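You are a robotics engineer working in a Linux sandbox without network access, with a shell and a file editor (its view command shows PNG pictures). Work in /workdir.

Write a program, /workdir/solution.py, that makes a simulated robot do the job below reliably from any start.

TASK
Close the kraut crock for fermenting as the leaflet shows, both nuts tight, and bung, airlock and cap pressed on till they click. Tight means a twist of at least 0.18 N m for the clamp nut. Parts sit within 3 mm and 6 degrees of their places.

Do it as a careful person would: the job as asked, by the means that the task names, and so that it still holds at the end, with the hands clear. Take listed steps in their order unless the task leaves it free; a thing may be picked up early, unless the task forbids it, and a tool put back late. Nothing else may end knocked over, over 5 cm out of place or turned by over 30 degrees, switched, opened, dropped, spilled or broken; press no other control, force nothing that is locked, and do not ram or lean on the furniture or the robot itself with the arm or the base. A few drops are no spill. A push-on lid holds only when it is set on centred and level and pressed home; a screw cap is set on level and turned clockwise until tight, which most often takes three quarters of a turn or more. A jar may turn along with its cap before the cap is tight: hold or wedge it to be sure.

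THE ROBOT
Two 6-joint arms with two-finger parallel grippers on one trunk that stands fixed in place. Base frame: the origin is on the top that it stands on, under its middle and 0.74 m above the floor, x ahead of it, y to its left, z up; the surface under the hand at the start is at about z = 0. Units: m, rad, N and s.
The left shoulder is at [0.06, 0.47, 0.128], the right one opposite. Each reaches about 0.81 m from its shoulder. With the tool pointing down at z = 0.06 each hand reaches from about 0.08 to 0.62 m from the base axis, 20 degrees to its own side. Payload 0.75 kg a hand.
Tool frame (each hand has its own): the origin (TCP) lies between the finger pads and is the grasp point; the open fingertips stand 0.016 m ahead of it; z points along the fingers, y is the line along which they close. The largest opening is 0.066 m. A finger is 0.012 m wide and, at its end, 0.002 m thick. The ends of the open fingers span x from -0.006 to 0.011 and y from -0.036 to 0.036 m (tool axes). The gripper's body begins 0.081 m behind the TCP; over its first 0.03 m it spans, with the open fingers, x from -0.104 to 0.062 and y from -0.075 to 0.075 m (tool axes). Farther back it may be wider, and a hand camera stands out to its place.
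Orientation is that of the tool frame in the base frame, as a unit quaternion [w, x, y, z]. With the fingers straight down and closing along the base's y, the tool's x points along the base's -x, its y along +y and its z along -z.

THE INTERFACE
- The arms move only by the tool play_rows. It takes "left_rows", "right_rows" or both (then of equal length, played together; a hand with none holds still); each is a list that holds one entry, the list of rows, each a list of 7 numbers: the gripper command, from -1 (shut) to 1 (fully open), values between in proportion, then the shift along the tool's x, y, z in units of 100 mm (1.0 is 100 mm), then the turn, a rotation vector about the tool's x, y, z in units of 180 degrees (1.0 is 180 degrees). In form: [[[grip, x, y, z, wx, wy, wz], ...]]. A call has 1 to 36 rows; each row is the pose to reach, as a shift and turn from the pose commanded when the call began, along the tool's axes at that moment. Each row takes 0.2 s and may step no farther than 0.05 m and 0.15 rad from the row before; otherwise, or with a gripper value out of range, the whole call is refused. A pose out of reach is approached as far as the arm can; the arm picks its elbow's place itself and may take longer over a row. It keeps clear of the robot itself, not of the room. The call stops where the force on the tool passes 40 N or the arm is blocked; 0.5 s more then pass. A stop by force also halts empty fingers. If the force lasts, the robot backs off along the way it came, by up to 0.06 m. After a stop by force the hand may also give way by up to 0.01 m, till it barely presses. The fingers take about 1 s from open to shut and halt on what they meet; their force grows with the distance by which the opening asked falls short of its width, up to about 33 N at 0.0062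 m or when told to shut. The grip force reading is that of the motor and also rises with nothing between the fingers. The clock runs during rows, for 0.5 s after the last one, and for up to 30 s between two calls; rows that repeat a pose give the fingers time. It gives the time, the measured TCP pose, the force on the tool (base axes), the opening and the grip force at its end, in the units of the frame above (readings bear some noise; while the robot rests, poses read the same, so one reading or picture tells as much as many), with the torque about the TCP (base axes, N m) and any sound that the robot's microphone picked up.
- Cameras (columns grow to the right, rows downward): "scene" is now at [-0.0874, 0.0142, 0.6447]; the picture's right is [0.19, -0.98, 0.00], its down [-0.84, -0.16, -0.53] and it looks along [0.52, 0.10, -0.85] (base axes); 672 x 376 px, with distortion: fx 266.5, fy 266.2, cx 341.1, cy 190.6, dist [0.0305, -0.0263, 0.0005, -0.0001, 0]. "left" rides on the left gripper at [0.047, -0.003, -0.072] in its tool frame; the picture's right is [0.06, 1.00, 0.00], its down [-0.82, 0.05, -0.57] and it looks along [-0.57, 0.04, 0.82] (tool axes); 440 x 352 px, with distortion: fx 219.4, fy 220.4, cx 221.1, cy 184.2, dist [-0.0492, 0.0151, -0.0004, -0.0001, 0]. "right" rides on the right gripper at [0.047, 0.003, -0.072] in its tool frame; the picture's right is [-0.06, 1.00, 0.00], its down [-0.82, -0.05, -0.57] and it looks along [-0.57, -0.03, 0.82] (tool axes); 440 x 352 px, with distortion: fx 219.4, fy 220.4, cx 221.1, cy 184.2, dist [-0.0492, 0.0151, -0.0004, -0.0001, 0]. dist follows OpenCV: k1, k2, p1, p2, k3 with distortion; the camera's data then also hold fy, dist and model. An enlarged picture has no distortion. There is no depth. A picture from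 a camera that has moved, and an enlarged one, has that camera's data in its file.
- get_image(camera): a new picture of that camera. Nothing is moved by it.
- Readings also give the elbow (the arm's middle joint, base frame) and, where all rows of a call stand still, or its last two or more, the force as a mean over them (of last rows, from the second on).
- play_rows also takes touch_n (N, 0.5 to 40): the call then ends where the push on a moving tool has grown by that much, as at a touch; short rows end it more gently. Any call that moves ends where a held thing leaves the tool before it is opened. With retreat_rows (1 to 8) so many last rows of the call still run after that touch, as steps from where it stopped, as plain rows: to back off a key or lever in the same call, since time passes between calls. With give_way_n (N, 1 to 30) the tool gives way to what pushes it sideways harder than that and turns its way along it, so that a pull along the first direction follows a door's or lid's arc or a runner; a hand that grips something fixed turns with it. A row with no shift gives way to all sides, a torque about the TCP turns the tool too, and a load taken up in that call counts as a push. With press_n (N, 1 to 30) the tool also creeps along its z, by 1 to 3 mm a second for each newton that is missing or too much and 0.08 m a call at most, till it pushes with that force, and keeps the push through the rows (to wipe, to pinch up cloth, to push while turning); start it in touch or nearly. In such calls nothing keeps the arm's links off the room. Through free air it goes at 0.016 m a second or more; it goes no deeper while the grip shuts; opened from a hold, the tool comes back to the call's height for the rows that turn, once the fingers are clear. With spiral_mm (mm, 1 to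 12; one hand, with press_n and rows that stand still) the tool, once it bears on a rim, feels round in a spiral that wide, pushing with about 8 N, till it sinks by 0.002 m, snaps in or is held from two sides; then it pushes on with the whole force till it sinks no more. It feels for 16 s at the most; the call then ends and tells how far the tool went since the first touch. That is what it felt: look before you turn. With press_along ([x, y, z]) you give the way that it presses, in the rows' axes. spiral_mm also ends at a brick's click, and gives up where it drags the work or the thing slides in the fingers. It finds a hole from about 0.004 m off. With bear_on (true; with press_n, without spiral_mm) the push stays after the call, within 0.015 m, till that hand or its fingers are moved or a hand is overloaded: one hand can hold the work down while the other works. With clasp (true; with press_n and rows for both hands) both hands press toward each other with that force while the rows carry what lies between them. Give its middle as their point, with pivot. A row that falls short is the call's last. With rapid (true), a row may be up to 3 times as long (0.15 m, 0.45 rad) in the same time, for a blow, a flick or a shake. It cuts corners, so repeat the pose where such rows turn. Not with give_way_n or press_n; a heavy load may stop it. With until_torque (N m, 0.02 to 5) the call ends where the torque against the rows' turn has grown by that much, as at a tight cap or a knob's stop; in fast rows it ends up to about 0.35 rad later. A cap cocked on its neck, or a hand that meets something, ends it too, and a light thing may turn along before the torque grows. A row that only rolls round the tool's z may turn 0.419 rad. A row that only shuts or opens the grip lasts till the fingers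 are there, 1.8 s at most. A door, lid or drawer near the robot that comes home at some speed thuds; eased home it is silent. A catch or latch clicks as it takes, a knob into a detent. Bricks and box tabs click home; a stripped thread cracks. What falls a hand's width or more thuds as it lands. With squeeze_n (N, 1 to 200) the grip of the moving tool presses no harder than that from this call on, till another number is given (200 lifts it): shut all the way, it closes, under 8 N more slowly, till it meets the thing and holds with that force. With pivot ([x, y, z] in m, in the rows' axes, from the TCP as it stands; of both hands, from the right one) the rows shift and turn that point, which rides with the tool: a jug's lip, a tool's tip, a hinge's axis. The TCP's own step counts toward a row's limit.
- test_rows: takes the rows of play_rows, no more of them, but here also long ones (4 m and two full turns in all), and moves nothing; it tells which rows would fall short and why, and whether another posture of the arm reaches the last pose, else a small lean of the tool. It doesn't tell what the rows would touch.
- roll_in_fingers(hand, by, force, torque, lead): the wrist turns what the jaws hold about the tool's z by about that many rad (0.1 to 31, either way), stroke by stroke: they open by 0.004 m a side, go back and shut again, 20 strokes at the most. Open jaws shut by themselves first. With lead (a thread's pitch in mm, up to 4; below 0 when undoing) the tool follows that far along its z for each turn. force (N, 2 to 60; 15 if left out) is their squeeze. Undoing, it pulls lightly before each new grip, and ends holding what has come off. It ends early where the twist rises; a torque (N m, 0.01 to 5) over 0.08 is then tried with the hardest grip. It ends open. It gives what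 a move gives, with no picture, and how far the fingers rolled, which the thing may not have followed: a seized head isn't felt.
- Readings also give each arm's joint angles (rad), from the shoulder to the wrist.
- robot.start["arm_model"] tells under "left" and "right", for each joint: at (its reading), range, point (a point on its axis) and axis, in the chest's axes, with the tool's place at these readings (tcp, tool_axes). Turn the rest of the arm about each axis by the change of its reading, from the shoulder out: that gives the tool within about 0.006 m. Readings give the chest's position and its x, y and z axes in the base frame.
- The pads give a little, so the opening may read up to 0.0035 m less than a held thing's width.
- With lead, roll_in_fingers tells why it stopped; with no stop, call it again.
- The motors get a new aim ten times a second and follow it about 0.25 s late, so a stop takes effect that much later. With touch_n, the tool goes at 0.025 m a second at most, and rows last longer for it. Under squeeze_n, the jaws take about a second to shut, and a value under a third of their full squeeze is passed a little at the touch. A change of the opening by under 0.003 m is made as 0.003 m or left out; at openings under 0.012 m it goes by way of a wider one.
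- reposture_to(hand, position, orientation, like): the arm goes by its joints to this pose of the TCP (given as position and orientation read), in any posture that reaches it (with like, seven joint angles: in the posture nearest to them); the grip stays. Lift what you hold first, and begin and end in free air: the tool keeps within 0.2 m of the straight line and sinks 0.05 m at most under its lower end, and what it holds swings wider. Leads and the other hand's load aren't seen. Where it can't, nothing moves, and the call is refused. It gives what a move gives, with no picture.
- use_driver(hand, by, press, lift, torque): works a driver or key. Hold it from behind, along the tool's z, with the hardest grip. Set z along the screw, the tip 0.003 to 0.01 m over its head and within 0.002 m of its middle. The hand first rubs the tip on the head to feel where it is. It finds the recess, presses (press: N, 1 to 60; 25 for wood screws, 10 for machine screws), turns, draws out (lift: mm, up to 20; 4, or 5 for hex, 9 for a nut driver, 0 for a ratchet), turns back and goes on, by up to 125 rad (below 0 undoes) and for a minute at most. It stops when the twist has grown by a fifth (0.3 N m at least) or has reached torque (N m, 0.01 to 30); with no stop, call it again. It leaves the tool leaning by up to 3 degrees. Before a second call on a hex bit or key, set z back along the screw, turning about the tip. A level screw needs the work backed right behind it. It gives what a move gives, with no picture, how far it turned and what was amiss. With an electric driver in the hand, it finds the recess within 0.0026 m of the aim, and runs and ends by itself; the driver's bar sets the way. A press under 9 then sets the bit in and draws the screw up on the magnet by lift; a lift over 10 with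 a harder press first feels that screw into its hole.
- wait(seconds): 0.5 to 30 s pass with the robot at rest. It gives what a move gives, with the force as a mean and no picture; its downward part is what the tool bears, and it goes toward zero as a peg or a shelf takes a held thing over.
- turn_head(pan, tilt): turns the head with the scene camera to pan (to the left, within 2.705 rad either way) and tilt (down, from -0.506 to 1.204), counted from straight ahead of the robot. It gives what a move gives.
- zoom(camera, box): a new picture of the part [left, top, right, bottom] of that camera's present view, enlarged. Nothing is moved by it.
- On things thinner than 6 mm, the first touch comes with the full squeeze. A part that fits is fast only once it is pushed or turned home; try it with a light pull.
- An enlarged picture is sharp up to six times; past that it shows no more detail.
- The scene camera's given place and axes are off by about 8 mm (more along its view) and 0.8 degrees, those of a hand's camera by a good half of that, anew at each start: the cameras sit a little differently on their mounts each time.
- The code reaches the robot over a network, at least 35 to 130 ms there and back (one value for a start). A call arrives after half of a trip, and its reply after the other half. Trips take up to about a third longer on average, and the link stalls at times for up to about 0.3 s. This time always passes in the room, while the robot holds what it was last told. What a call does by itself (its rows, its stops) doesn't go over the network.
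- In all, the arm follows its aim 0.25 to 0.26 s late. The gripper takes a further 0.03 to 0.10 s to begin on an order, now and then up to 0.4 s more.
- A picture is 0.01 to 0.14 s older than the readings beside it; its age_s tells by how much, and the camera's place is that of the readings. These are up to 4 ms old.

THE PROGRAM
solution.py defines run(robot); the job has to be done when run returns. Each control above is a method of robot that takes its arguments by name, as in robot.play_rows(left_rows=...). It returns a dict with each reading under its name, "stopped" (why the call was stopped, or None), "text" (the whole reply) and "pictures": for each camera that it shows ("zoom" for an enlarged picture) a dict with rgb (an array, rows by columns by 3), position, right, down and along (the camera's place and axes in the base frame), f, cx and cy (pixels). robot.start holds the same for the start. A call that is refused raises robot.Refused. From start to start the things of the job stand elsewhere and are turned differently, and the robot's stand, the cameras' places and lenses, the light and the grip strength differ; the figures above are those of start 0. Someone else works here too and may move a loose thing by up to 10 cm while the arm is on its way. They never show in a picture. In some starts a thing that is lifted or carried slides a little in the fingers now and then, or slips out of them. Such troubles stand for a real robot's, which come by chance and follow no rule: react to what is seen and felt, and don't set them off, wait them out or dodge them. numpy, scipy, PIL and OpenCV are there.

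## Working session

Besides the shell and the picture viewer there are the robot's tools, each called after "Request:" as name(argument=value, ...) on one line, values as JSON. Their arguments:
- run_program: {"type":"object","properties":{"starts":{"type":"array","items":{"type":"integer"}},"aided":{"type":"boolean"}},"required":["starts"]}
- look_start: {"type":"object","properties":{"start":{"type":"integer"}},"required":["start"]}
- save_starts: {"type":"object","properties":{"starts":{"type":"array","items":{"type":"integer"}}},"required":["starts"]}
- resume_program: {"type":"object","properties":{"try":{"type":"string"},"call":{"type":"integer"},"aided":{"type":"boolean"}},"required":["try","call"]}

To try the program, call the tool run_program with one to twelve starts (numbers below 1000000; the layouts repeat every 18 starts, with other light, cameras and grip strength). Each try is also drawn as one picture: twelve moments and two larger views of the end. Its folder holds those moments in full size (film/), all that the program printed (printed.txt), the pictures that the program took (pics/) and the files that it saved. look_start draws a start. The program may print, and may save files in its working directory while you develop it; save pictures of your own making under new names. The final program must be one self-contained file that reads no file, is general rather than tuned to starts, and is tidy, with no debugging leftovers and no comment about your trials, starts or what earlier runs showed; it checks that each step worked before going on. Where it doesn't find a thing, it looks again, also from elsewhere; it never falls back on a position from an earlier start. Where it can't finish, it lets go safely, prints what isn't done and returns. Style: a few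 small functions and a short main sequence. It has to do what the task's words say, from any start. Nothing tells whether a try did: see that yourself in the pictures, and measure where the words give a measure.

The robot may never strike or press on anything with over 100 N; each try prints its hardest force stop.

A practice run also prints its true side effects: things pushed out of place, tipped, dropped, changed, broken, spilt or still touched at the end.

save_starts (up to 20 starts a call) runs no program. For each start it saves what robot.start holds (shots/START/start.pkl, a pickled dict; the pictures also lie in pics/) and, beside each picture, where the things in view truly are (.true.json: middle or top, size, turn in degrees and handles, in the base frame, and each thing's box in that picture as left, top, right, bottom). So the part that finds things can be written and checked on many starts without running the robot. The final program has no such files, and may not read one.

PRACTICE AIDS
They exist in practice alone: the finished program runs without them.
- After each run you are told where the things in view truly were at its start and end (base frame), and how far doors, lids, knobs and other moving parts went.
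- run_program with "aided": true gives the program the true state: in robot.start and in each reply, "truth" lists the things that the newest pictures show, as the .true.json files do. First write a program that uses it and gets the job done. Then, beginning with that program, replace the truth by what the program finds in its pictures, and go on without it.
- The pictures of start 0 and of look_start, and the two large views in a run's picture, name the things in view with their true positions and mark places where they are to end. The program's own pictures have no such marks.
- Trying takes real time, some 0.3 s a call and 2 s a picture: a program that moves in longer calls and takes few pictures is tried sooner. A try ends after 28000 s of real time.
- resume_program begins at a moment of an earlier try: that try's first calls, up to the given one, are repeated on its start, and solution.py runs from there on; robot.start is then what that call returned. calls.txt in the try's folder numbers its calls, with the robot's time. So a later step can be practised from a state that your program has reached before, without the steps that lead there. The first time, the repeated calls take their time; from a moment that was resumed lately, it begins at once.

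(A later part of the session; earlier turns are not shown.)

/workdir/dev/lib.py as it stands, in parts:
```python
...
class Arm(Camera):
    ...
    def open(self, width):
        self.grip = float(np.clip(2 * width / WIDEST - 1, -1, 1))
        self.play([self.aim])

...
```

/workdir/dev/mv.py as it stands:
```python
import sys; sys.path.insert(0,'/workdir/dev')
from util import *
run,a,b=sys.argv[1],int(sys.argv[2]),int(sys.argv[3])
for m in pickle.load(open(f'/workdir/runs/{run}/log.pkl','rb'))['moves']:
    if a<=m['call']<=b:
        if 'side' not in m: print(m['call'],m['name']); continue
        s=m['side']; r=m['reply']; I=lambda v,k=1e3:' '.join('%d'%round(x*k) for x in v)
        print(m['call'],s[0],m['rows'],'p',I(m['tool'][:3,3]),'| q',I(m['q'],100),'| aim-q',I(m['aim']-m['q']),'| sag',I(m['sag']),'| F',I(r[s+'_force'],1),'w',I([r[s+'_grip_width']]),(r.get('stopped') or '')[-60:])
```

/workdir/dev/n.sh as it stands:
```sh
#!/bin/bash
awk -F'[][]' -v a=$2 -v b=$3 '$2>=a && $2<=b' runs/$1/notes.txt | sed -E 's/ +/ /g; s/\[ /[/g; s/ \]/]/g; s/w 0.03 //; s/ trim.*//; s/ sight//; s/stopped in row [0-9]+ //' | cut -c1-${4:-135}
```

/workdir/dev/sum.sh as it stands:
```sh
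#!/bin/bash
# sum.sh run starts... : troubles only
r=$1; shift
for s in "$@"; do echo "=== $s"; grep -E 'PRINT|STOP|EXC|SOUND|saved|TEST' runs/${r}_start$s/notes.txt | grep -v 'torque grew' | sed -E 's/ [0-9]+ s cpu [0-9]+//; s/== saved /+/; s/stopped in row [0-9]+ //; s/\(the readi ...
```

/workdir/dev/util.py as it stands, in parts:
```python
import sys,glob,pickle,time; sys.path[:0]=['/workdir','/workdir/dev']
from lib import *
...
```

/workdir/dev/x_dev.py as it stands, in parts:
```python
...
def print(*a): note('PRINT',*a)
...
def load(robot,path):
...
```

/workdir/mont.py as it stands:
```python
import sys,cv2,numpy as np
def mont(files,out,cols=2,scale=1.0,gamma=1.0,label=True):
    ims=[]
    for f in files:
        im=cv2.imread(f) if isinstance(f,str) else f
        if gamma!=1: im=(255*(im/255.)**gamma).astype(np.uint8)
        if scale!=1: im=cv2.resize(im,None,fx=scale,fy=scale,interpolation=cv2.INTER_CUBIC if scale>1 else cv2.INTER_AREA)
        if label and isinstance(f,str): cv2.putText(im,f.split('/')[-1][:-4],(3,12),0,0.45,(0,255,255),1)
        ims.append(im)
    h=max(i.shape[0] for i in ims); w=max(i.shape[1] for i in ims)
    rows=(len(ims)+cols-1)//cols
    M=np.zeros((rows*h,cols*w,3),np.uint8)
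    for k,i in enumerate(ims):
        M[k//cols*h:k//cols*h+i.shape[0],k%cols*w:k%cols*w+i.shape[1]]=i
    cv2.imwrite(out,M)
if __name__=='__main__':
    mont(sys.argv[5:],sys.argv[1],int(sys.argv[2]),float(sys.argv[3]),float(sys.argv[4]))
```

```bash
cd /workdir && dev/sum.sh 034 1 3 4 5 6 7 8 9 13 14 16 17 | cut -c1-1500; ls runs/034_start7; ls runs/034_start7/pics | head -3; ls tmp | head -80
```

```text
=== 1
[78] +ready [126] +grid [177] +stone1 [232] trying again: the stone does not sit right [247] +stone2 [261] +chk1 [276] +chk2 [321] +seal [393] +lid [550] +run1 [2895] trying again: the nut does not get tight [2998] +tight2 [3556] +tight1 [3639] trying again: the bung does not go in [3730] snap [3736] +bung [3781] snap [3788] +cup [3872] +bell [3957] snap [3964] +cap 
=== 3
[71] +ready [124] +grid [180] +stone1 [189] trying again: no way to grip the stone where it is or where it goes [195] trying again: no way to grip the stone where it is or where it goes [201] trying again: no way to grip the stone where it is or where it goes [207] trying again: no way to grip the stone where it is or where it goes [213] trying again: no way to grip the stone where it is or where it goes [219] trying again: no way to grip the stone where it is or where it goes [225] trying again: no way to grip the stone where it is or where it goes [231] trying again: no way to grip the stone where it is or where it goes [231] EXC (Trouble('too many tries'), ['attempt']) [231] +exc 
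=== 4
[71] +ready [116] +grid [170] +stone1 [182] trying again: the stone is not where it was [206] trying again: missed the stone [223] +stone2 [238] +chk1 [253] +chk2 [298] +seal [343] +lid [488] +run1 [936] +tight2 [1049] +tight1 [1173] trying again: the bung does not go in [1245] snap [1250] +bung [1291] snap [1297] +cup [1377] +bell [1460] snap [1467] +cap 
=== 5
[71] +ready [148] +grid [231] +stone1 [285] trying again: the stone cannot be set down as it is held [317] trying again: the stone is not where it was [408] +stone2 [422] +chk1 [436] +chk2 [482] trying again: the seal cannot be set down as it is held [553] trying again: the seal does not sit right [563] trying again: no way to grip the seal where it is or where it goes [568] trying again: no way to grip the seal where it is or where it goes [573] trying again: no way to grip the seal where it is or where it goes [578] trying again: no way to grip the seal where it is or where it goes [583] trying again: no way to grip the seal where it is or where it goes [588] trying again: no way to grip the seal where it is or where it goes [588] EXC (Trouble('too many tries'), ['attempt']) [588] +exc 
=== 6
[71] +ready [125] +grid [212] +stone1 [262] +stone2 [275] +chk1 [289] +chk2 [328] +seal [406] +lid [545] +run1 [1080] trying again: the nut is not seen on its stud [1095] trying again: the nut is not seen on its stud [1109] trying again: the nut is not seen on its stud [1632] +tight2 [1818] +tight1 [1878] snap [1884] +bung [1970] snap [1975] +cup [2050] +bell [2134] snap [2136] pop [2137] snap [2142] +cap 
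=== 7
[71] +ready [124] +grid [183] +stone1 [217] STOP (left hand): the held thing left the tool [218] trying again: the arm was held up: (left hand): the held thing left the tool; the command [235] +stone2 [248] +chk1 [261] +chk2 [305] +seal [392] +lid [531] +run1 [774] +tight2 [889] +tight1 [975] snap [980] +bung [1029] snap [1035] +cup [1102] pop [1103] snap [1106] +bell [1174] pop [1188] snap [1193] STOP (left hand): the force on the tool passed its limit at 40 N  [1214] STOP (left hand): the force on the tool passed its limit at 40 N  [1234] STOP (left hand): the force on the tool passed its limit at 40 N  [1240] trying again: the cap did not click [1268] STOP (left hand): the force on the tool passed its limit at 40 N  [1289] STOP (left hand): the force on the tool passed its limit at 40 N  [1309] STOP (left hand): the force on the tool passed its limit at 40 N  [1315] trying again: the cap did not click [1343] STOP (left hand): the force on the tool passed its limit at 40 N  [1362] STOP (left hand): the force on the tool passed its limit at 40 N  [1384] STOP (left hand): the force on the tool passed its limit at 40 N  [1390] trying again: the cap did not click [1417] STOP (left hand): the force on the tool passed its limit at 40 N  [1437] STOP (left hand): the force on the tool passed its limit at 40 N  [1457] STOP (left hand): the force on the tool passed its limit at 40 N  [1463] trying again: the cap did not click [1490] STOP (left hand): the force on the tool passed its 
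=== 8
[71] +ready [122] +grid [202] +stone1 [214] trying again: the stone is not where it was [293] +stone2 [306] +chk1 [319] +chk2 [394] +seal [433] +lid [723] +run1 [980] +tight2 [1255] +tight1 [1310] STOP (right hand): the force on the tool passed its limit at 40 N  [1331] snap [1331] STOP (right hand): the force on the tool passed its limit at 40 N  [1337] +bung [1404] snap [1410] +cup [1462] +bell [1511] snap [1518] +cap 
=== 9
[73] +ready [121] +grid [177] +stone1 [231] +stone2 [244] +chk1 [257] +chk2 [304] +seal [374] +lid [520] +run1 [1408] +tight2 [1550] +tight1 [1597] trying again: the bung does not sit right [1615] trying again: the bung is not where it was [1625] trying again: no way to grip the bung where it is or where it goes [1630] trying again: no way to grip the bung where it is or where it goes [1635] trying again: no way to grip the bung where it is or where it goes [1640] trying again: no way to grip the bung where it is or where it goes [1645] trying again: no way to grip the bung where it is or where it goes [1650] trying again: no way to grip the bung where it is or where it goes [1650] EXC (Trouble('too many tries'), ['attempt']) [1650] +exc 
=== 13
[75] +ready [124] +grid [178] trying again: the stone does not sit right [242] +stone1 [295] +stone2 [309] +chk1 [323] +chk2 [390] +seal [478] +lid [615] +run1 [624] trying again: no way to grip the nut where it is or where it goes [629] trying again: no way to grip the nut where it is or where it goes [634] trying again: no way to grip the nut where it is or where it goes [639] trying again: no way to grip the nut where it is or where it goes [644] trying again: no way to grip the nut where it is or where it goes [649] trying again: no way to grip the nut where it is or where it goes [654] trying again: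 no way to grip the nut where it is or where it goes [659] trying again: no way to grip the nut where it is or where it goes [659] EXC (Trouble('too many tries'), ['attempt']) [659] +exc 
=== 14
[71] +ready [117] +grid [173] trying again: the stone does not sit right [233] +stone1 [321] +stone2 [335] +chk1 [350] +chk2 [441] trying again: the seal does not go in [475] trying again: the seal cannot be set down as it is held [538] +seal [582] +lid [911] +run1 [1188] +tight2 [1479] +tight1 [1567] trying again: the bung does not go in [1655] snap [1660] +bung [1741] snap [1743] pop [1764] snap [1765] STOP (right hand): the force on the tool passed its limit at 40 N  [1771] +cup [1886] trying again: the bell does not go in [2024] +bell [2106] snap [2113] +cap 
=== 16
[71] +ready [154] +grid [167] trying again: the stone is not where it was [256] trying again: the stone does not sit right [271] +stone1 [354] trying again: the stone does not sit right [410] +stone2 [469] trying again: the stone does not sit right [538] +chk1 [552] +chk2 [598] trying again: the seal cannot be set down as it is held [638] trying again: the seal cannot be set down as it is held [651] STOP (right hand): the force on the tool passed its limit at 40 N  [652] trying again: the arm was held up: (right hand): the force on the tool passed its limit a [696] +seal [740] +lid [1103] +run1 [1472] +tight2 [1642] +tight1 [1703] snap [1708] +bung [1747] snap [1753] +cup [1795] pop [1799] +bell [1855] snap [1860] STOP (right hand): the force on the tool passed its limit at 40 N  [1880] STOP (right hand): the force on the tool passed its limit at 40 N  [1905] STOP (right hand): the force on the tool passed its limit at 40 N  [1911] trying again: the cap did not click [1941] STOP (right hand): the force on the tool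 passed its limit at 40 N  [1960] STOP (right hand): the force on the tool passed its limit at 40 N  [1980] STOP (right hand): the force on the tool passed its limit at 40 N  [1986] trying again: the cap did not click [2014] STOP (right hand): the force on the tool passed its limit at 40 N  [2034] STOP (right hand): the force on the tool passed its limit at 40 N  [2060] trying again: the cap did not click [2088] STOP (right hand): the force on the tool passed its lim
=== 17
[71] +ready [130] +grid [144] trying again: the stone is not where it was [203] trying again: the stone is not seen at the crock [273] +stone1 [297] STOP (left hand): the force on the tool passed its limit at 40 N  [298] trying again: the arm was held up: (left hand): the force on the tool passed its limit at [301] TEST left hand would fall short: row 18, 19, 20, 21, 22, 23, 24 (row 18: joint 4 at its e [302] TEST left hand would fall short: row 18, 19, 20, 21, 22, 23, 24, 25, 26 (row 18: joint 4  [303] TEST left hand would fall short: row 19, 20, 21, 22, 23, 24, 25, 26, 27 (row 19: joint 4  [304] TEST left hand would fall short: row 20, 21, 22, 23, 24, 25, 26, 27 (row 20: joint 4 at i [305] TEST left hand would fall short: row 19, 20, 21, 22, 23, 24, 25, 26, 27 (row 19: joint 4  [306] TEST left hand would fall short: row 19, 20, 21, 22, 23, 24, 25, 26, 27 (row 19: joint 4  [306] trying again: no clear way for the arm [308] TEST left hand would fall short: row 17, 18, 19, 20, 21, 22, 23, 24 (row 17: joint 4 at i [309] TEST left hand would fall short: row 18, 19, 20, 21, 22, 23, 24, 25, 26 (row 18: joint 4  [310] TEST left hand would fall short: row 18, 19, 20, 21, 22, 23, 24, 25, 26 (row 18: joint 4  [311] TEST left hand would fall short: row 18, 19, 20, 21, 22, 23, 24, 25, 26 (row 18: joint 4  [312]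 TEST left hand would fall short: row 18, 19, 20, 21, 22, 23, 24, 25, 26 (row 18: joint 4  [313] TEST left hand would fall short: row 18, 19, 20, 21, 22, 23, 24, 25, 26, 27 (row 1
calls.txt
film
film.png
log.pkl
notes.txt
pics
printed.txt
solution.py
state_bell.pkl
state_bung.pkl
state_chk1.pkl
state_chk2.pkl
state_cup.pkl
state_exc.pkl
state_grid.pkl
state_lid.pkl
state_ready.pkl
state_run1.pkl
state_seal.pkl
state_stone1.pkl
state_stone2.pkl
state_tight1.pkl
state_tight2.pkl
000_left.json
000_left.png
000_right.json
C.pkl
a.png
b.png
c1.py
c2.py
c3.py
c4.py
crocks.pkl
d1.py
g1.py
g2.py
g3.py
hand.pkl
hand7.pkl
k1.py
k2.py
k3.py
l1.py
l2.py
l3.py
layouts.pkl
leaf.pkl
nu.py
nu2.py
nu3.py
nu4.py
o1
o2
p1.py
p2.py
pk.py
r1.py
r2.py
r3.py
r4.py
s1.py
s2.py
s3.py
sceneitems.pkl
src_v1
src_v2
src_v3
st1.py
t1.py
t2.py
t3.py
t4.py
t5.py
t6.py
t7.py
t8.py
t9.py
u1.py
u2.py
u3.py
u4.py
u5.py
u6.py
u7.py
x_r.py
zoomfit.pkl
```

View /workdir/runs/034_start6/film.png

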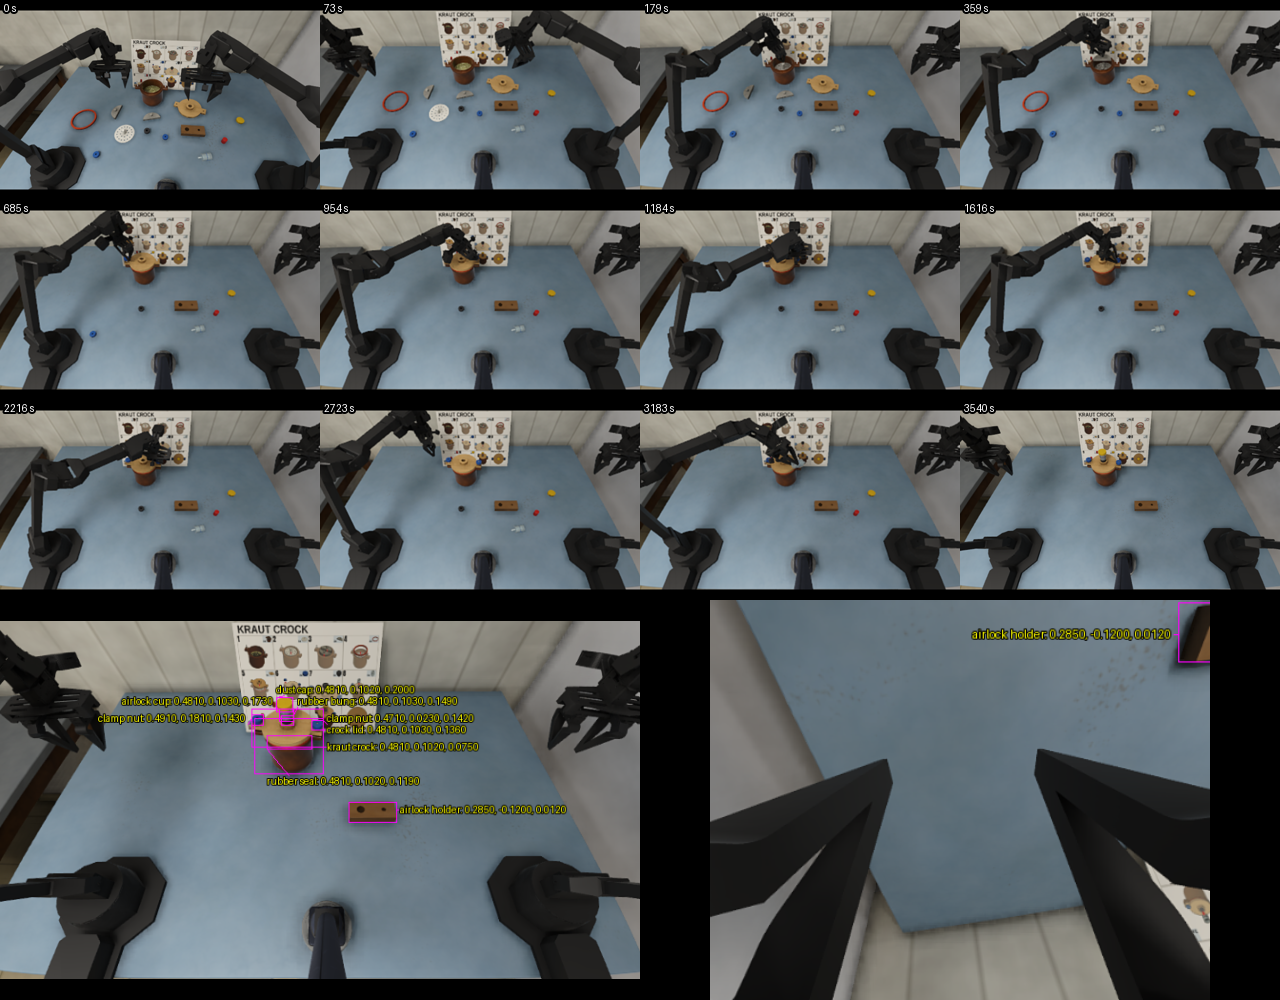

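```bash
cd /workdir && dev/n.sh 034_start7 1036 1215 150; python3 dev/mv.py 034_start7 1095 1106;  python3 dev/mv.py 034_start7 1168 1176
```

```text
[1056] picked bell right cost 1.7 lean 1 w 20.9 [0.5 0.5 0.4 0.9 -1.1 -0.2]
[1087] picked bell left cost 0.1 lean 1 w 21.1 [1.1 0.1 3.6 0.4 -1.2 0.]
[1091] bell l 0.82 0.86 own 1.00/1.00 [1.4 -2.3 233.8] true [1. -2. 233.] 0 mis [1.6 50.5 0.5]
[1094] bell l 0.81 0.88 own 1.00/1.00 [-0. -1.8 225.4] true [-0. -2. 224.] 0 mis [0.8 42. 0.4]
[1101] bell l 0.81 0.84 own 1.00/0.86 [2. -2.9 207.2] true [1.9 -3. 206.] 2 mis [2.4 23.8 1.4]
[1102] SOUND heard: pop
[1103] SOUND heard: snap
[1106] bell l 0.84 0.87 own 1.00/1.00 [-0.6 0.2 183.3] true [-1. 0. 183.] 0 mis [1.7 -0. 0.4]
[1106] == saved bell 1352 s cpu 185
[1125] picked cap right cost 2.5 lean 9 w 38.6 [-0.6 2. 0.7 0.5 -0.4 -0.4]
[1157] picked cap left cost 0.7 lean 0 w 38.9 [-0.8 0. 0.7 -0.3 0.7 0.1]
[1162] cap l 0.86 0.87 own 1.00/1.00 [0.8 -0.8 222.8] true [-0. -1. 222.] 1 mis [0.6 21.3 1.]
[1165] cap l 0.86 0.86 own 1.00/1.00 [-1. -1.4 217.] true [-2. -2. 216.] 0 mis [1.4 15.6 0.7]
[1173] cap l 0.9 0.86 own 1.00/1.00 [1.2 -1.6 201.8] true [1. -2. 201.] 1 mis [1. 0.5 0.5]
[1174] SOUND heard: pop
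[1177] cap l 0.81 0.87 own 1.00/1.00 [0.4 -0.8 201.5] true [-0. -1. 201.] 0 mis [0.5 0.2 0.4]
[1182] cap l 0.8 0.86 own 1.00/1.00 [0.3 -0.8 201.7] true [-0. -1. 201.] 0 mis [0.5 0.3 0.4]
[1187] press 0 [0.8 -1.1 1.] Fz 12.5
[1188] SOUND heard: snap
[1188] press 6 [1.1 -0.9 -0.5] Fz 19.2
[1189] press 10 [1.1 -0.9 -0.6] Fz 27.9
[1190] press 14 [1. -0.8 -0.6] Fz 19.4
[1191] press 18 [1. -0.8 -0.7] Fz 27.6
[1192] press 22 [1. -0.8 -0.8] Fz 39.5
[1193] STOP (left hand): the force on the tool passed its limit at 40 N (the readings are from after the 
[1199] cap l 0.68 0.85 own 1.00/1.00 [0.5 -1. 200.6] true [-0. -1. 200.] 0 mis [0.4 -0.7 0.3]
[1204] cap l 0.69 0.86 own 1.00/1.00 [0.5 -1. 200.6] true [-0. -1. 200.] 0 mis [0.4 -0.7 0.4]
[1209] press 0 [0.7 -0.6 0.5] Fz 7.1
[1210] press 6 [0.8 -0.4 -0.5] Fz 19.4
[1211] press 10 [0.8 -0.3 -0.5] Fz 25.1
[1212] press 14 [0.8 -0.3 -0.6] Fz 34.9
[1213] press 18 [0.7 -0.2 -0.6] Fz 28.4
[1214] STOP (left hand): the force on the tool passed its limit at 40 N (the readings are from after the 
1095 l 15 p 383 149 244 | q -79 33 108 -3 175 8 | aim-q 0 -20 -3 0 -3 -2 | sag -1 -1 -1 0 2 0 | F 2 -3 4 w 21 
1096 l 15 p 383 149 243 | q -79 33 109 -3 174 8 | aim-q -1 -21 -2 1 -2 -1 | sag -1 -1 3 0 -3 1 | F 5 -4 2 w 21 
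1097 l 4 p 385 148 234 | q -79 34 109 -3 174 8 | aim-q -1 -7 -4 1 0 -1 | sag -1 -1 3 0 -3 1 | F -2 1 3 w 21 
1098 l 4 p 385 147 233 | q -79 35 109 -3 174 8 | aim-q -1 -3 -5 1 2 -1 | sag -1 -1 3 0 -3 1 | F 4 -3 8 w 21 
1099 l 4 p 385 147 229 | q -79 35 109 -3 174 8 | aim-q -1 -8 -7 3 2 -2 | sag -1 -1 3 0 -3 1 | F -10 10 -7 w 21 
1102 l 4 p 387 146 221 | q -79 37 109 -3 174 8 | aim-q 0 -7 -6 1 1 -1 | sag -1 -1 3 0 -3 1 | F -9 9 -4 w 21 
1103 l 1 p 387 146 221 | q -79 37 109 -3 174 8 | aim-q 0 -10 -4 0 -3 -1 | sag -1 -1 3 0 -3 1 | F 1 -1 1 w 34 
1104 l 6 p 385 147 264 | q -79 41 88 -3 192 8 | aim-q 0 -1 -23 -1 6 3 | sag -1 -1 3 0 -3 1 | F -16 17 -14 w 34 
1168 l 15 p 385 149 223 | q -79 31 117 -2 166 -27 | aim-q -1 -24 -1 2 -4 -2 | sag 1 -1 4 -2 -4 -1 | F 0 0 -1 w 39 
1169 l 4 p 386 148 220 | q -79 31 118 -2 165 -27 | aim-q 0 2 -5 0 3 -2 | sag 1 -1 4 -2 -4 -1 | F -6 8 2 w 39 
1170 l 4 p 386 148 220 | q -79 32 118 -2 165 -27 | aim-q 0 6 -2 -2 -1 0 | sag 1 -1 4 -2 -4 -1 | F 0 1 9 w 39 
1171 l 4 p 386 149 214 | q -79 33 118 -2 165 -27 | aim-q 0 0 -5 -5 -3 0 | sag 1 -1 4 -2 -4 -1 | F -12 12 -1 w 39 
1174 l 1 p 386 148 214 | q -79 33 118 -2 166 -27 | aim-q 0 -1 -4 -5 -3 0 | sag 1 -1 4 -2 -4 -1 | F 3 -3 3 w 54 
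1175 l 6 p 385 149 258 | q -79 35 100 -2 182 -27 | aim-q 1 1 -23 0 9 -1 | sag 1 -1 4 -2 -4 -1 | F -16 17 -12 w 54 
```

```bash
cd /workdir && cat > tmp/h1.py <<'E'
import sys; sys.path.insert(0,'/workdir/dev')
from util import *
for s in (1,4,6,7,8,14,16):
    for m in pickle.load(open(f'/workdir/runs/034_start{s}/log.pkl','rb'))['moves']:
        r=m['reply']
        if r.get('heard'):
            print(s,m['call'],repr(r['heard']),[l for l in r['text'].split('\n') if 'heard' in l], r['clock'])
E
python3 tmp/h1.py; dev/n.sh 034_start6 2100 2150 120; dev/n.sh 034_start14 1720 1775 120; dev/n.sh 034_start16 1775 1865 120; tail -30 runs/034_start7/printed.txt
```

```text
1 3730 'snap' ['heard: snap'] 5954.4
1 3781 'snap' ['heard: snap'] 6053.5
1 3957 'snap' ['heard: snap'] 6371.8
4 1245 'snap' ['heard: snap'] 2104.9
4 1291 'snap' ['heard: snap'] 2186.3
4 1460 'snap' ['heard: snap'] 2462.1
6 1878 'snap' ['heard: snap'] 3086.5
6 1970 'snap' ['heard: snap'] 3263.3
6 2134 'snap' ['heard: snap'] 3524.1
6 2136 'pop' ['heard: pop'] 3527.2
6 2137 'snap' ['heard: snap'] 3528.8
7 975 'snap' ['heard: snap'] 1722.4
7 1029 'snap' ['heard: snap'] 1822.3
7 1102 'pop' ['heard: pop'] 1933.9
7 1103 'snap' ['heard: snap'] 1935.7
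7 1174 'pop' ['heard: pop'] 2050.2
7 1188 'snap' ['heard: snap'] 2072.2
8 1331 'snap' ['heard: snap'] 2360.5
8 1404 'snap' ['heard: snap'] 2498.3
8 1511 'snap' ['heard: snap'] 2681.0
14 1655 'snap' ['heard: snap'] 2845.2
14 1741 'snap' ['heard: snap'] 3013.7
14 1743 'pop' ['heard: pop'] 3016.6
14 1764 'snap' ['heard: snap'] 3052.8
14 2106 'snap' ['heard: snap'] 3712.1
16 1703 'snap' ['heard: snap'] 2869.8
16 1747 'snap' ['heard: snap'] 2945.1
16 1795 'pop' ['heard: pop'] 3021.4
16 1855 'snap' ['heard: snap'] 3128.6
[2100] picked cap left cost 2.2 lean 19 w 38.9 [0.1 0. 0.1 1. -0.6 -0.1]
[2104] cap l 0.84 0.81 own 1.00/1.00 [1.5 -0.3 223.6] true [2. 0.2 223.] 1 mis [1.5 22.3 1.3]
[2107] cap l 0.83 0.81 own 0.98/1.00 [1.4 0.4 218.2] true [1.9 1.2 218.] 1 mis [1.6 17. 0.2]
[2116] cap l 0.82 0.79 own 1.00/1.00 [-0.1 -1. 202.4] true [0. 0. 202.] 0 mis [0.6 1.2 1.1]
[2120] cap l 0.77 0.8 own 1.00/1.00 [-0.1 -1. 201.6] true [0. 0. 201.] 0 mis [0.7 0.5 0.3]
[2125] cap l 0.8 0.81 own 0.98/1.00 [-0. -1.2 201.5] true [0. 0. 201.] 0 mis [0.8 0.3 0.2]
[2133] press 0 [1.9 -0.6 3.8] Fz 5.1
[2134] SOUND heard: snap
[2134] press 6 [1.5 0.1 2.5] Fz 9.0
[2135] press 10 [1.5 0.2 2.3] Fz 21.4
[2136] SOUND heard: pop
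[2136] press 14 [1.3 0.5 2.2] Fz 20.4
[2137] SOUND heard: snap
[2137] press 18 [1.5 0.5 2.1] Fz 25.1
[2142] cap l 0.74 0.82 own 1.00/1.00 [0.1 -0.8 200.3] true [0. 0. 200.] 0 mis [0.4 -0.8 0.3]
[2142] == saved cap 2170 s cpu 294
[1725] cup l 0.84 0.74 own 0.89/0.63 [-4.7 -0.4 200.8] true [-5.2 -1.3 200.] 0 mis [5. 27.8 0.4]
[1729] cup l 0.85 0.74 own 0.90/0.64 [-0.6 1.7 197.2] true [-1. 0.1 197.] 1 mis [1.2 24.2 1.2]
[1738] cup l 0.89 0.74 own 0.95/0.50 [-0.8 -1.5 180.4] true [-0.1 -1. 180.] 0 mis [2.4 7.4 4.9]
[1739] press 0 [0. -0.9 7.] Fz -9.0
[1740] press 6 [-0.2 -0.8 0.5] Fz 6.6
[1741] SOUND heard: snap
[1741] press 10 [0.4 -1.3 -0.3] Fz 27.6
[1742] press 14 [0.4 -1.4 -0.4] Fz 29.4
[1743] SOUND heard: pop
[1747] cup l 0.94 0.77 own 0.96/0.77 [-0.4 0.7 174.3] true [-1.1 -0.9 174.] 0 mis [0.8 1.2 0.1]
[1756] cup r 0.81 0.76 own 0.89/0.80 [-0.4 0.5 174.1] true [-1.1 -0.9 174.] 0 mis [0.7 0.8 0.8]
[1762] press 0 [0. 0.9 2.3] Fz 12.7
[1763] press 6 [-0.3 0.3 2.] Fz 11.8
[1764] SOUND heard: snap
[1764] press 10 [-0.6 0.4 1.2] Fz 18.8
[1765] STOP (right hand): the force on the tool passed its limit at 40 N (the readings are from after the
[1771] cup r 0.83 0.76 own 0.89/0.79 [-0.2 0.5 173.] true [-0.1 -1. 173.] 0 mis [0.4 0.1 0.8]
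[1771] == saved cup 2011 s cpu 299
[1778] bell r 0.84 0.84 own 1.00/1.00 [2. -0.3 231.3] true [1.1 -0.9 230.] 0 mis [1.4 48.3 0.2]
[1781] bell r 0.84 0.85 own 0.97/1.00 [1.6 -0.7 224.2] true [1.1 -0.9 223.] 0 mis [0.9 41.2 0.6]
[1792] bell r 0.88 0.85 own 0.97/1.00 [1.8 -2. 208.9] true [1.3 -2.9 207.] 1 mis [1.6 25.7 0.8]
[1795] SOUND heard: pop
[1799] bell r 0.91 0.86 own 1.00/1.00 [1.5 -1. 184.2] true [1.2 -1.9 184.] 0 mis [0.7 0.5 0.3]
[1799] == saved bell 1945 s cpu 277
[1819] picked cap right cost 1.1 lean 11 w 39.0 [0.9 1. 0.1 1.2 -2.3 0.]
[1824] cap r 0.86 0.82 own 0.98/1.00 [2.3 -0.9 226.8] true [2.1 -0.8 226.] 2 mis [1.5 25.9 0.9]
[1827] cap r 0.86 0.83 own 0.98/1.00 [0.4 -1. 217.8] true [0.1 -1. 217.] 2 mis [0.6 16.9 0.2]
[1836] cap r 0.84 0.84 own 1.00/1.00 [2.2 -1.6 205.] true [2.2 -1.8 204.] 1 mis [1.4 3.9 1.3]
[1840] cap r 0.88 0.85 own 1.00/1.00 [0.5 -1.2 202.7] true [0.1 -1. 202.] 0 mis [0.7 1.7 0.4]
[1846] cap r 0.89 0.84 own 0.97/0.98 [0.6 -1. 202.9] true [0.1 -1. 202.] 0 mis [0.3 2. 0.2]
[1854] press 0 [0.4 0.5 0.8] Fz 15.2
[1855] SOUND heard: snap
[1855] press 6 [-0.3 -0.1 0.1] Fz 14.5
[1856] press 10 [-0.8 -1.3 -0.9] Fz 25.8
[1857] press 14 [-0.3 -0.7 -1.] Fz 15.4
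[1858] press 18 [-0.6 -1. -1.1] Fz 23.9
[1859] press 22 [-0.6 -1.1 -1.2] Fz 38.5
[1860] STOP (right hand): the force on the tool passed its limit at 40 N (the readings are from after the
EXC Trouble('too many tries')
```

```bash
cd /workdir && dev/n.sh 034_start8 1280 1340 120; for s in 1 4 6 7 14 16; do echo == $s; grep -E 'press [0-9]|SOUND|saved (bung|cup|cap)' runs/034_start$s/notes.txt | head -28 | sed -E 's/\[[0-9]+\] +//; s/press ([0-9]+) \[.* +([-0-9.]+) *\] Fz/\1:z\2:F/; s/F /F/; s/SOUND heard: //; s/== saved (\w+).*/<\1>/' | tr '\n' ' '; echo; done
```

```text
[1282] bung r 0.7 0.81 own 0.26/0.00 [-0.6 0.9 170.3] true [0. 0. 169.] 0 mis [1.4 21. 0.4]
[1291] bung r 0.67 0.83 own 0.31/0.00 [-0.5 -0.1 153.1] true [-0. -1. 152.] 1 mis [0.5 3.8 1.1]
[1295] bung r 0.88 0.83 own 0.89/0.86 [-0.2 -0.4 149.5] true [0. 0. 150.] 0 mis [0.2 0.3 0.6]
[1300] bung r 0.87 0.85 own 0.86/1.00 [-0.2 -0.4 149.4] true [0. 0. 150.] 0 mis [0.2 0.3 0.9]
[1305] press 0 [0.9 0.7 1.6] Fz 10.1
[1306] press 6 [0. -0.4 0.9] Fz 18.9
[1307] press 10 [-0.1 -0.5 0.8] Fz 18.4
[1308] press 14 [-0.2 -0.6 0.7] Fz 16.2
[1309] press 18 [-0.1 -0.6 0.6] Fz 38.3
[1310] STOP (right hand): the force on the tool passed its limit at 40 N (the readings are from after the
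[1316] bung r 0.88 0.84 own 0.89/0.86 [-0.4 -0.5 149.5] true [0. 0. 150.] 0 mis [0.4 0.2 1.]
[1321] bung r 0.85 0.82 own 0.84/0.83 [-0.4 -0.6 149.4] true [0. 0. 150.] 0 mis [0.4 0.2 1.]
[1326] press 0 [0.7 0.6 1.7] Fz 6.9
[1327] press 6 [0.3 0. 0.3] Fz 23.7
[1328] press 10 [0.2 -0.1 0.2] Fz 26.4
[1329] press 14 [0.1 -0.2 0.2] Fz 25.0
[1330] press 18 [0. -0.2 0.1] Fz 33.9
[1331] SOUND heard: snap
[1331] STOP (right hand): the force on the tool passed its limit at 40 N (the readings are from after the
[1337] bung r 0.85 0.83 own 0.89/0.86 [-0.2 -0.4 148.3] true [0. 0. 149.] 0 mis [0.2 -1. 0.5]
[1337] == saved bung 1532 s cpu 185
== 1
0:z4.6:F6.2 6:z1.2:F22.8 snap 10:z0.9:F18.5 14:z0.8:F34.2 <bung> 0:z1.5:F8.8 snap 6:z0.2:F8.9 10:z0.1:F23.9 14:z0.1:F25.6 <cup> 0:z2.8:F12.2 snap 6:z1.5:F12.8 10:z1.4:F25.7 14:z1.4:F28.0 <cap> 
== 4
0:z0.5:F11.2 6:z0.1:F19.3 10:z-0.1:F23.4 snap 14:z-0.9:F27.7 <bung> 0:z1.5:F9.9 6:z1.3:F13.5 snap 10:z0.3:F23.7 14:z0.1:F22.8 <cup> 0:z0.5:F12.2 snap 6:z-1.:F16.6 10:z-1.1:F12.7 14:z-1.2:F26.8 <cap> 
== 6
0:z3.7:F9.1 6:z2.9:F17.4 snap 10:z2.1:F19.1 14:z2.:F29.0 <bung> 0:z0.6:F8.1 6:z0.4:F9.4 10:z0.3:F18.0 snap 14:z-0.6:F20.2 <cup> 0:z3.8:F5.1 snap 6:z2.5:F9.0 10:z2.3:F21.4 pop 14:z2.2:F20.4 snap 18:z2.1:F25.1 <cap> 
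== 7
0:z3.2:F6.2 6:z1.:F10.4 10:z0.8:F20.5 snap 14:z0.:F31.4 <bung> 0:z1.6:F10.2 6:z1.2:F17.7 snap 10:z0.3:F20.3 14:z0.2:F21.7 <cup> pop snap pop 0:z1.:F12.5 snap 6:z-0.5:F19.2 10:z-0.6:F27.9 14:z-0.6:F19.4 18:z-0.7:F27.6 22:z-0.8:F39.5 0:z0.5:F7.1 6:z-0.5:F19.4 10:z-0.5:F25.1 14:z-0.6:F34.9 18:z-0.6:F28.4 0:z0.5:F7.7 
== 14
0:z1.8:F9.9 6:z0.7:F19.3 10:z0.7:F22.9 14:z0.6:F27.8 snap 18:z0.6:F25.8 <bung> 0:z7.:F-9.0 6:z0.5:F6.6 snap 10:z-0.3:F27.6 14:z-0.4:F29.4 pop 0:z2.3:F12.7 6:z2.:F11.8 snap 10:z1.2:F18.8 <cup> 0:z1.8:F11.8 snap 6:z1.1:F11.4 10:z1.:F10.2 14:z1.:F14.8 <cap> 
== 16
0:z0.3:F6.7 6:z-0.1:F21.6 10:z-0.1:F21.1 snap 14:z-1.1:F20.1 <bung> 0:z0.9:F8.8 6:z0.6:F12.6 snap 10:z-0.4:F21.6 14:z-0.5:F19.9 <cup> pop 0:z0.8:F15.2 snap 6:z0.1:F14.5 10:z-0.9:F25.8 14:z-1.:F15.4 18:z-1.1:F23.9 22:z-1.2:F38.5 0:z-0.5:F13.5 6:z-0.4:F14.3 10:z-0.5:F22.7 0:z-0.6:F12.9 6:z-0.4:F9.1 10:z-0.1:F8.0 14:z-0.2:F16.6 18:z-0.1:F15.7 
```

```bash
cd /workdir && cat dev/util.py dev/view.py tmp/p1.py; dev/n.sh 034_start3 175 195; dev/n.sh 034_start13 610 630
```

```text
import sys,glob,pickle,time; sys.path[:0]=['/workdir','/workdir/dev']
from lib import *
from mont import mont
np.set_printoptions(suppress=True,linewidth=200)
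def true_pose(t):
    n=t['name'].split()[-1]; c=t['centre']; T=frame([c[0],c[1],0],[0,0,np.radians(t['yaw'])])
    if n=='stone': T=T@frame([0,-.0295,0])
    if n=='cup': T=T@frame([0,0,.0163],[0,np.pi/2,0])@frame([0,0,-.0295])
    return n,T
def overlay(pic,bodies,scale=1,gamma=.7):
    im=cv2.resize((255*(pic.rgb[...,::-1]/255.)**gamma).astype(np.uint8),None,fx=scale,fy=scale,interpolation=cv2.INTER_CUBIC)
    D=pic.depths(bodies)
    for sh,T in bodies:
        for u,v in (pic.pixels(T,sh.points[pic.visible(sh,T,D)])[0]+.5)*scale-.5: cv2.circle(im,(int(round(u*8)),int(round(v*8))),5,(0,255,0),-1,cv2.LINE_AA,3)
    return im
def data(): return {int(f.split('start')[1].split('/')[0]):pickle.load(open(f,'rb')) for f in sorted(glob.glob('/workdir/runs/012_*/data.pkl'))}
def repic(d):
    if 'jpg' in d: d=dict(d,rgb=cv2.imdecode(d['jpg'],1),screen=cv2.imdecode(d['png'],-1)/2000)
    p=Picture(dict(rgb=d['rgb'],f=d['f'],cx=d['centre'][0],cy=d['centre'][1]),d['pose']); p.screen=d['screen'].astype(np.float32); return p
LAY=pickle.load(open('/workdir/tmp/layouts.pkl','rb'))
class Fake: start=pickle.load(open('/workdir/shots/0/start.pkl','rb'))
def load_state(path):
    st=pickle.load(open(path,'rb')) if 0 else __import__('util')._unpickle(path)
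    class R: start=st['start']
    arms=[Arm(R,s) for s in('left','right')]; b=Bench(None,arms)
    for p,d in zip(b.parts,st['parts']): p.__dict__.update(d)
    for a,d in zip(arms,st['arms']):
        a.__dict__.update({k:v for k,v in d.items() if k not in('low','high')})
        if a.load is not None: a.load=b.parts[a.load]
    return b
def _unpickle(path):
    import lib
    class U(pickle.Unpickler):
        def find_class(s,m,n): return getattr(lib,n) if hasattr(lib,n) and 'numpy' not in m else super().find_class(m,n)
    return U(open(path,'rb')).load()
"""view.py run cols scale call[r][:n] ... : overlays of logged measurements (n: index among that call's entries)"""
import sys; sys.path.insert(0,'/workdir/dev')
from util import *
import os,re
def entries(run): return pickle.load(open(glob.glob(f'/workdir/runs/{run}*/log.pkl')[0],'rb'))['log']
def draw(e,scale,raw=False,label=''):
    pic=repic(e['pic']); im=cv2.resize((255*(pic.rgb[...,::-1]/255.)**.7).astype(np.uint8),None,fx=scale,fy=scale,interpolation=cv2.INTER_CUBIC if scale>1 else cv2.INTER_AREA)
    bodies=[(SHAPES[k],p) for k,p in zip(e['kinds'],e['poses'])]; D=pic.depths(bodies)
    for n,(sh,T) in enumerate([] if raw else bodies):
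        for u,v in (pic.pixels(T,sh.points[pic.visible(sh,T,D)])[0]+.5)*scale-.5: cv2.circle(im,(int(round(u*8)),int(round(v*8))),5,(255,0,255) if n==0 else (0,255,0),-1,cv2.LINE_AA,3)
    cv2.putText(im,label+' %s %.2f'%(e['kinds'][0],e['q']),(3,14),0,.45,(0,255,255),1,cv2.LINE_AA); return im
def sheet(ims,cols):
    h=max(i.shape[0] for i in ims); w=max(i.shape[1] for i in ims); out=np.zeros((h*-(-len(ims)//cols),w*cols,3),np.uint8)
    for n,i in enumerate(ims): out[n//cols*h:n//cols*h+i.shape[0],n%cols*w:n%cols*w+i.shape[1]]=i
    cv2.imwrite('/workdir/tmp/a.png',out)
if __name__=='__main__':
    if os.path.exists('/workdir/tmp/a.png'): os.remove('/workdir/tmp/a.png')
    run,cols,scale=sys.argv[1],int(sys.argv[2]),float(sys.argv[3]); L=entries(run); ims=[]
    for spec in sys.argv[4:]:
        c,raw,n=re.match(r'(\d+)(r?):?(\d*)',spec).groups(); es=[e for e in L if e['call']==int(c)]
        ims+=[draw(e,scale,bool(raw),spec) for e in ([es[int(n)]] if n else es)]
    sheet(ims,cols)
import sys; sys.path.insert(0,'dev')
from util import *
import lib
def mkbench(k,seed=0):
    arms=[Arm(Fake,s) for s in('left','right')]
    b=Bench(None,arms); rng=np.random.default_rng(seed)
    for a in arms: a.errors[:6]=rng.normal(size=6)*1.5*DEG*(seed>0)
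    for t in LAY[k]:
        n,T=true_pose(t)
        p=[p for p in b.named(n) if p.pose is None][0]; p.pose=T
    return b
def seats(b): return [(s[2],s[3]) for s in leaflet_steps(b) if not s[0].startswith(('check','tighten the first'))]
if __name__=='__main__':
  for k in map(int,sys.argv[2:]):
    b=mkbench(k,int(sys.argv[1])*(k+1)); out=[]; t0=time.time()
    for part,seat in seats(b):
        if part.pose is None: part.pose=seat.pose; out.append(part.kind+' hidden'); continue
        s=part.kind[:3]+':'
        dr=max(seat.drop,0); tg=Target(twins(part.kind,seat.pose@up(dr*MM)),(seat.entry-dr+14)*MM,np.array([-.087,.014,.645]))
        for i in range(4):
            try: pl=Planner(b,part); m=pl.first_move(tg)
            except Trouble as e: s+=' FAIL '+str(e); break
            tool=part.pose@m.grasp
            c=m.target.costs(m.arm,m.target.poses@m.grasp,pl.terrain,pl.handle)
            P=m.target.poses[c.argmin()]
            s+=' %s%d>%d(%.1f)'%(m.arm.side[0],180-tilt(tool)/DEG+.5,180-tilt(P@m.grasp)/DEG+.5,m.cost)
            part.pose=P
            if m.target is tg: break
        part.pose=seat.pose
        if part.kind=='nut':
            try: a,st=plan_stroke(b,part); s+=' [%s %d/%d]'%(a.side[0],len(st)*10-10,180.5-tilt(st[0])/DEG)
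            except Trouble: s+=' NOSTROKE'
        out.append(s)
    print(k,'%.0fs'%(time.time()-t0),'|'.join(out),flush=True)
[180] stone l 0.74 0.79 own 0.62/0.89 [1.1 28.9 93.7] true [0.4 29.3 94.] 0 mis [1.3 0.1 0.5]
[180] == saved stone1 284 s cpu 43
[189] PRINT trying again: no way to grip the stone where it is or where it goes
[195] PRINT trying again: no way to grip the stone where it is or where it goes
[615] == saved run1 789 s cpu 117
[624] PRINT trying again: no way to grip the nut where it is or where it goes
[629] PRINT trying again: no way to grip the nut where it is or where it goes
```

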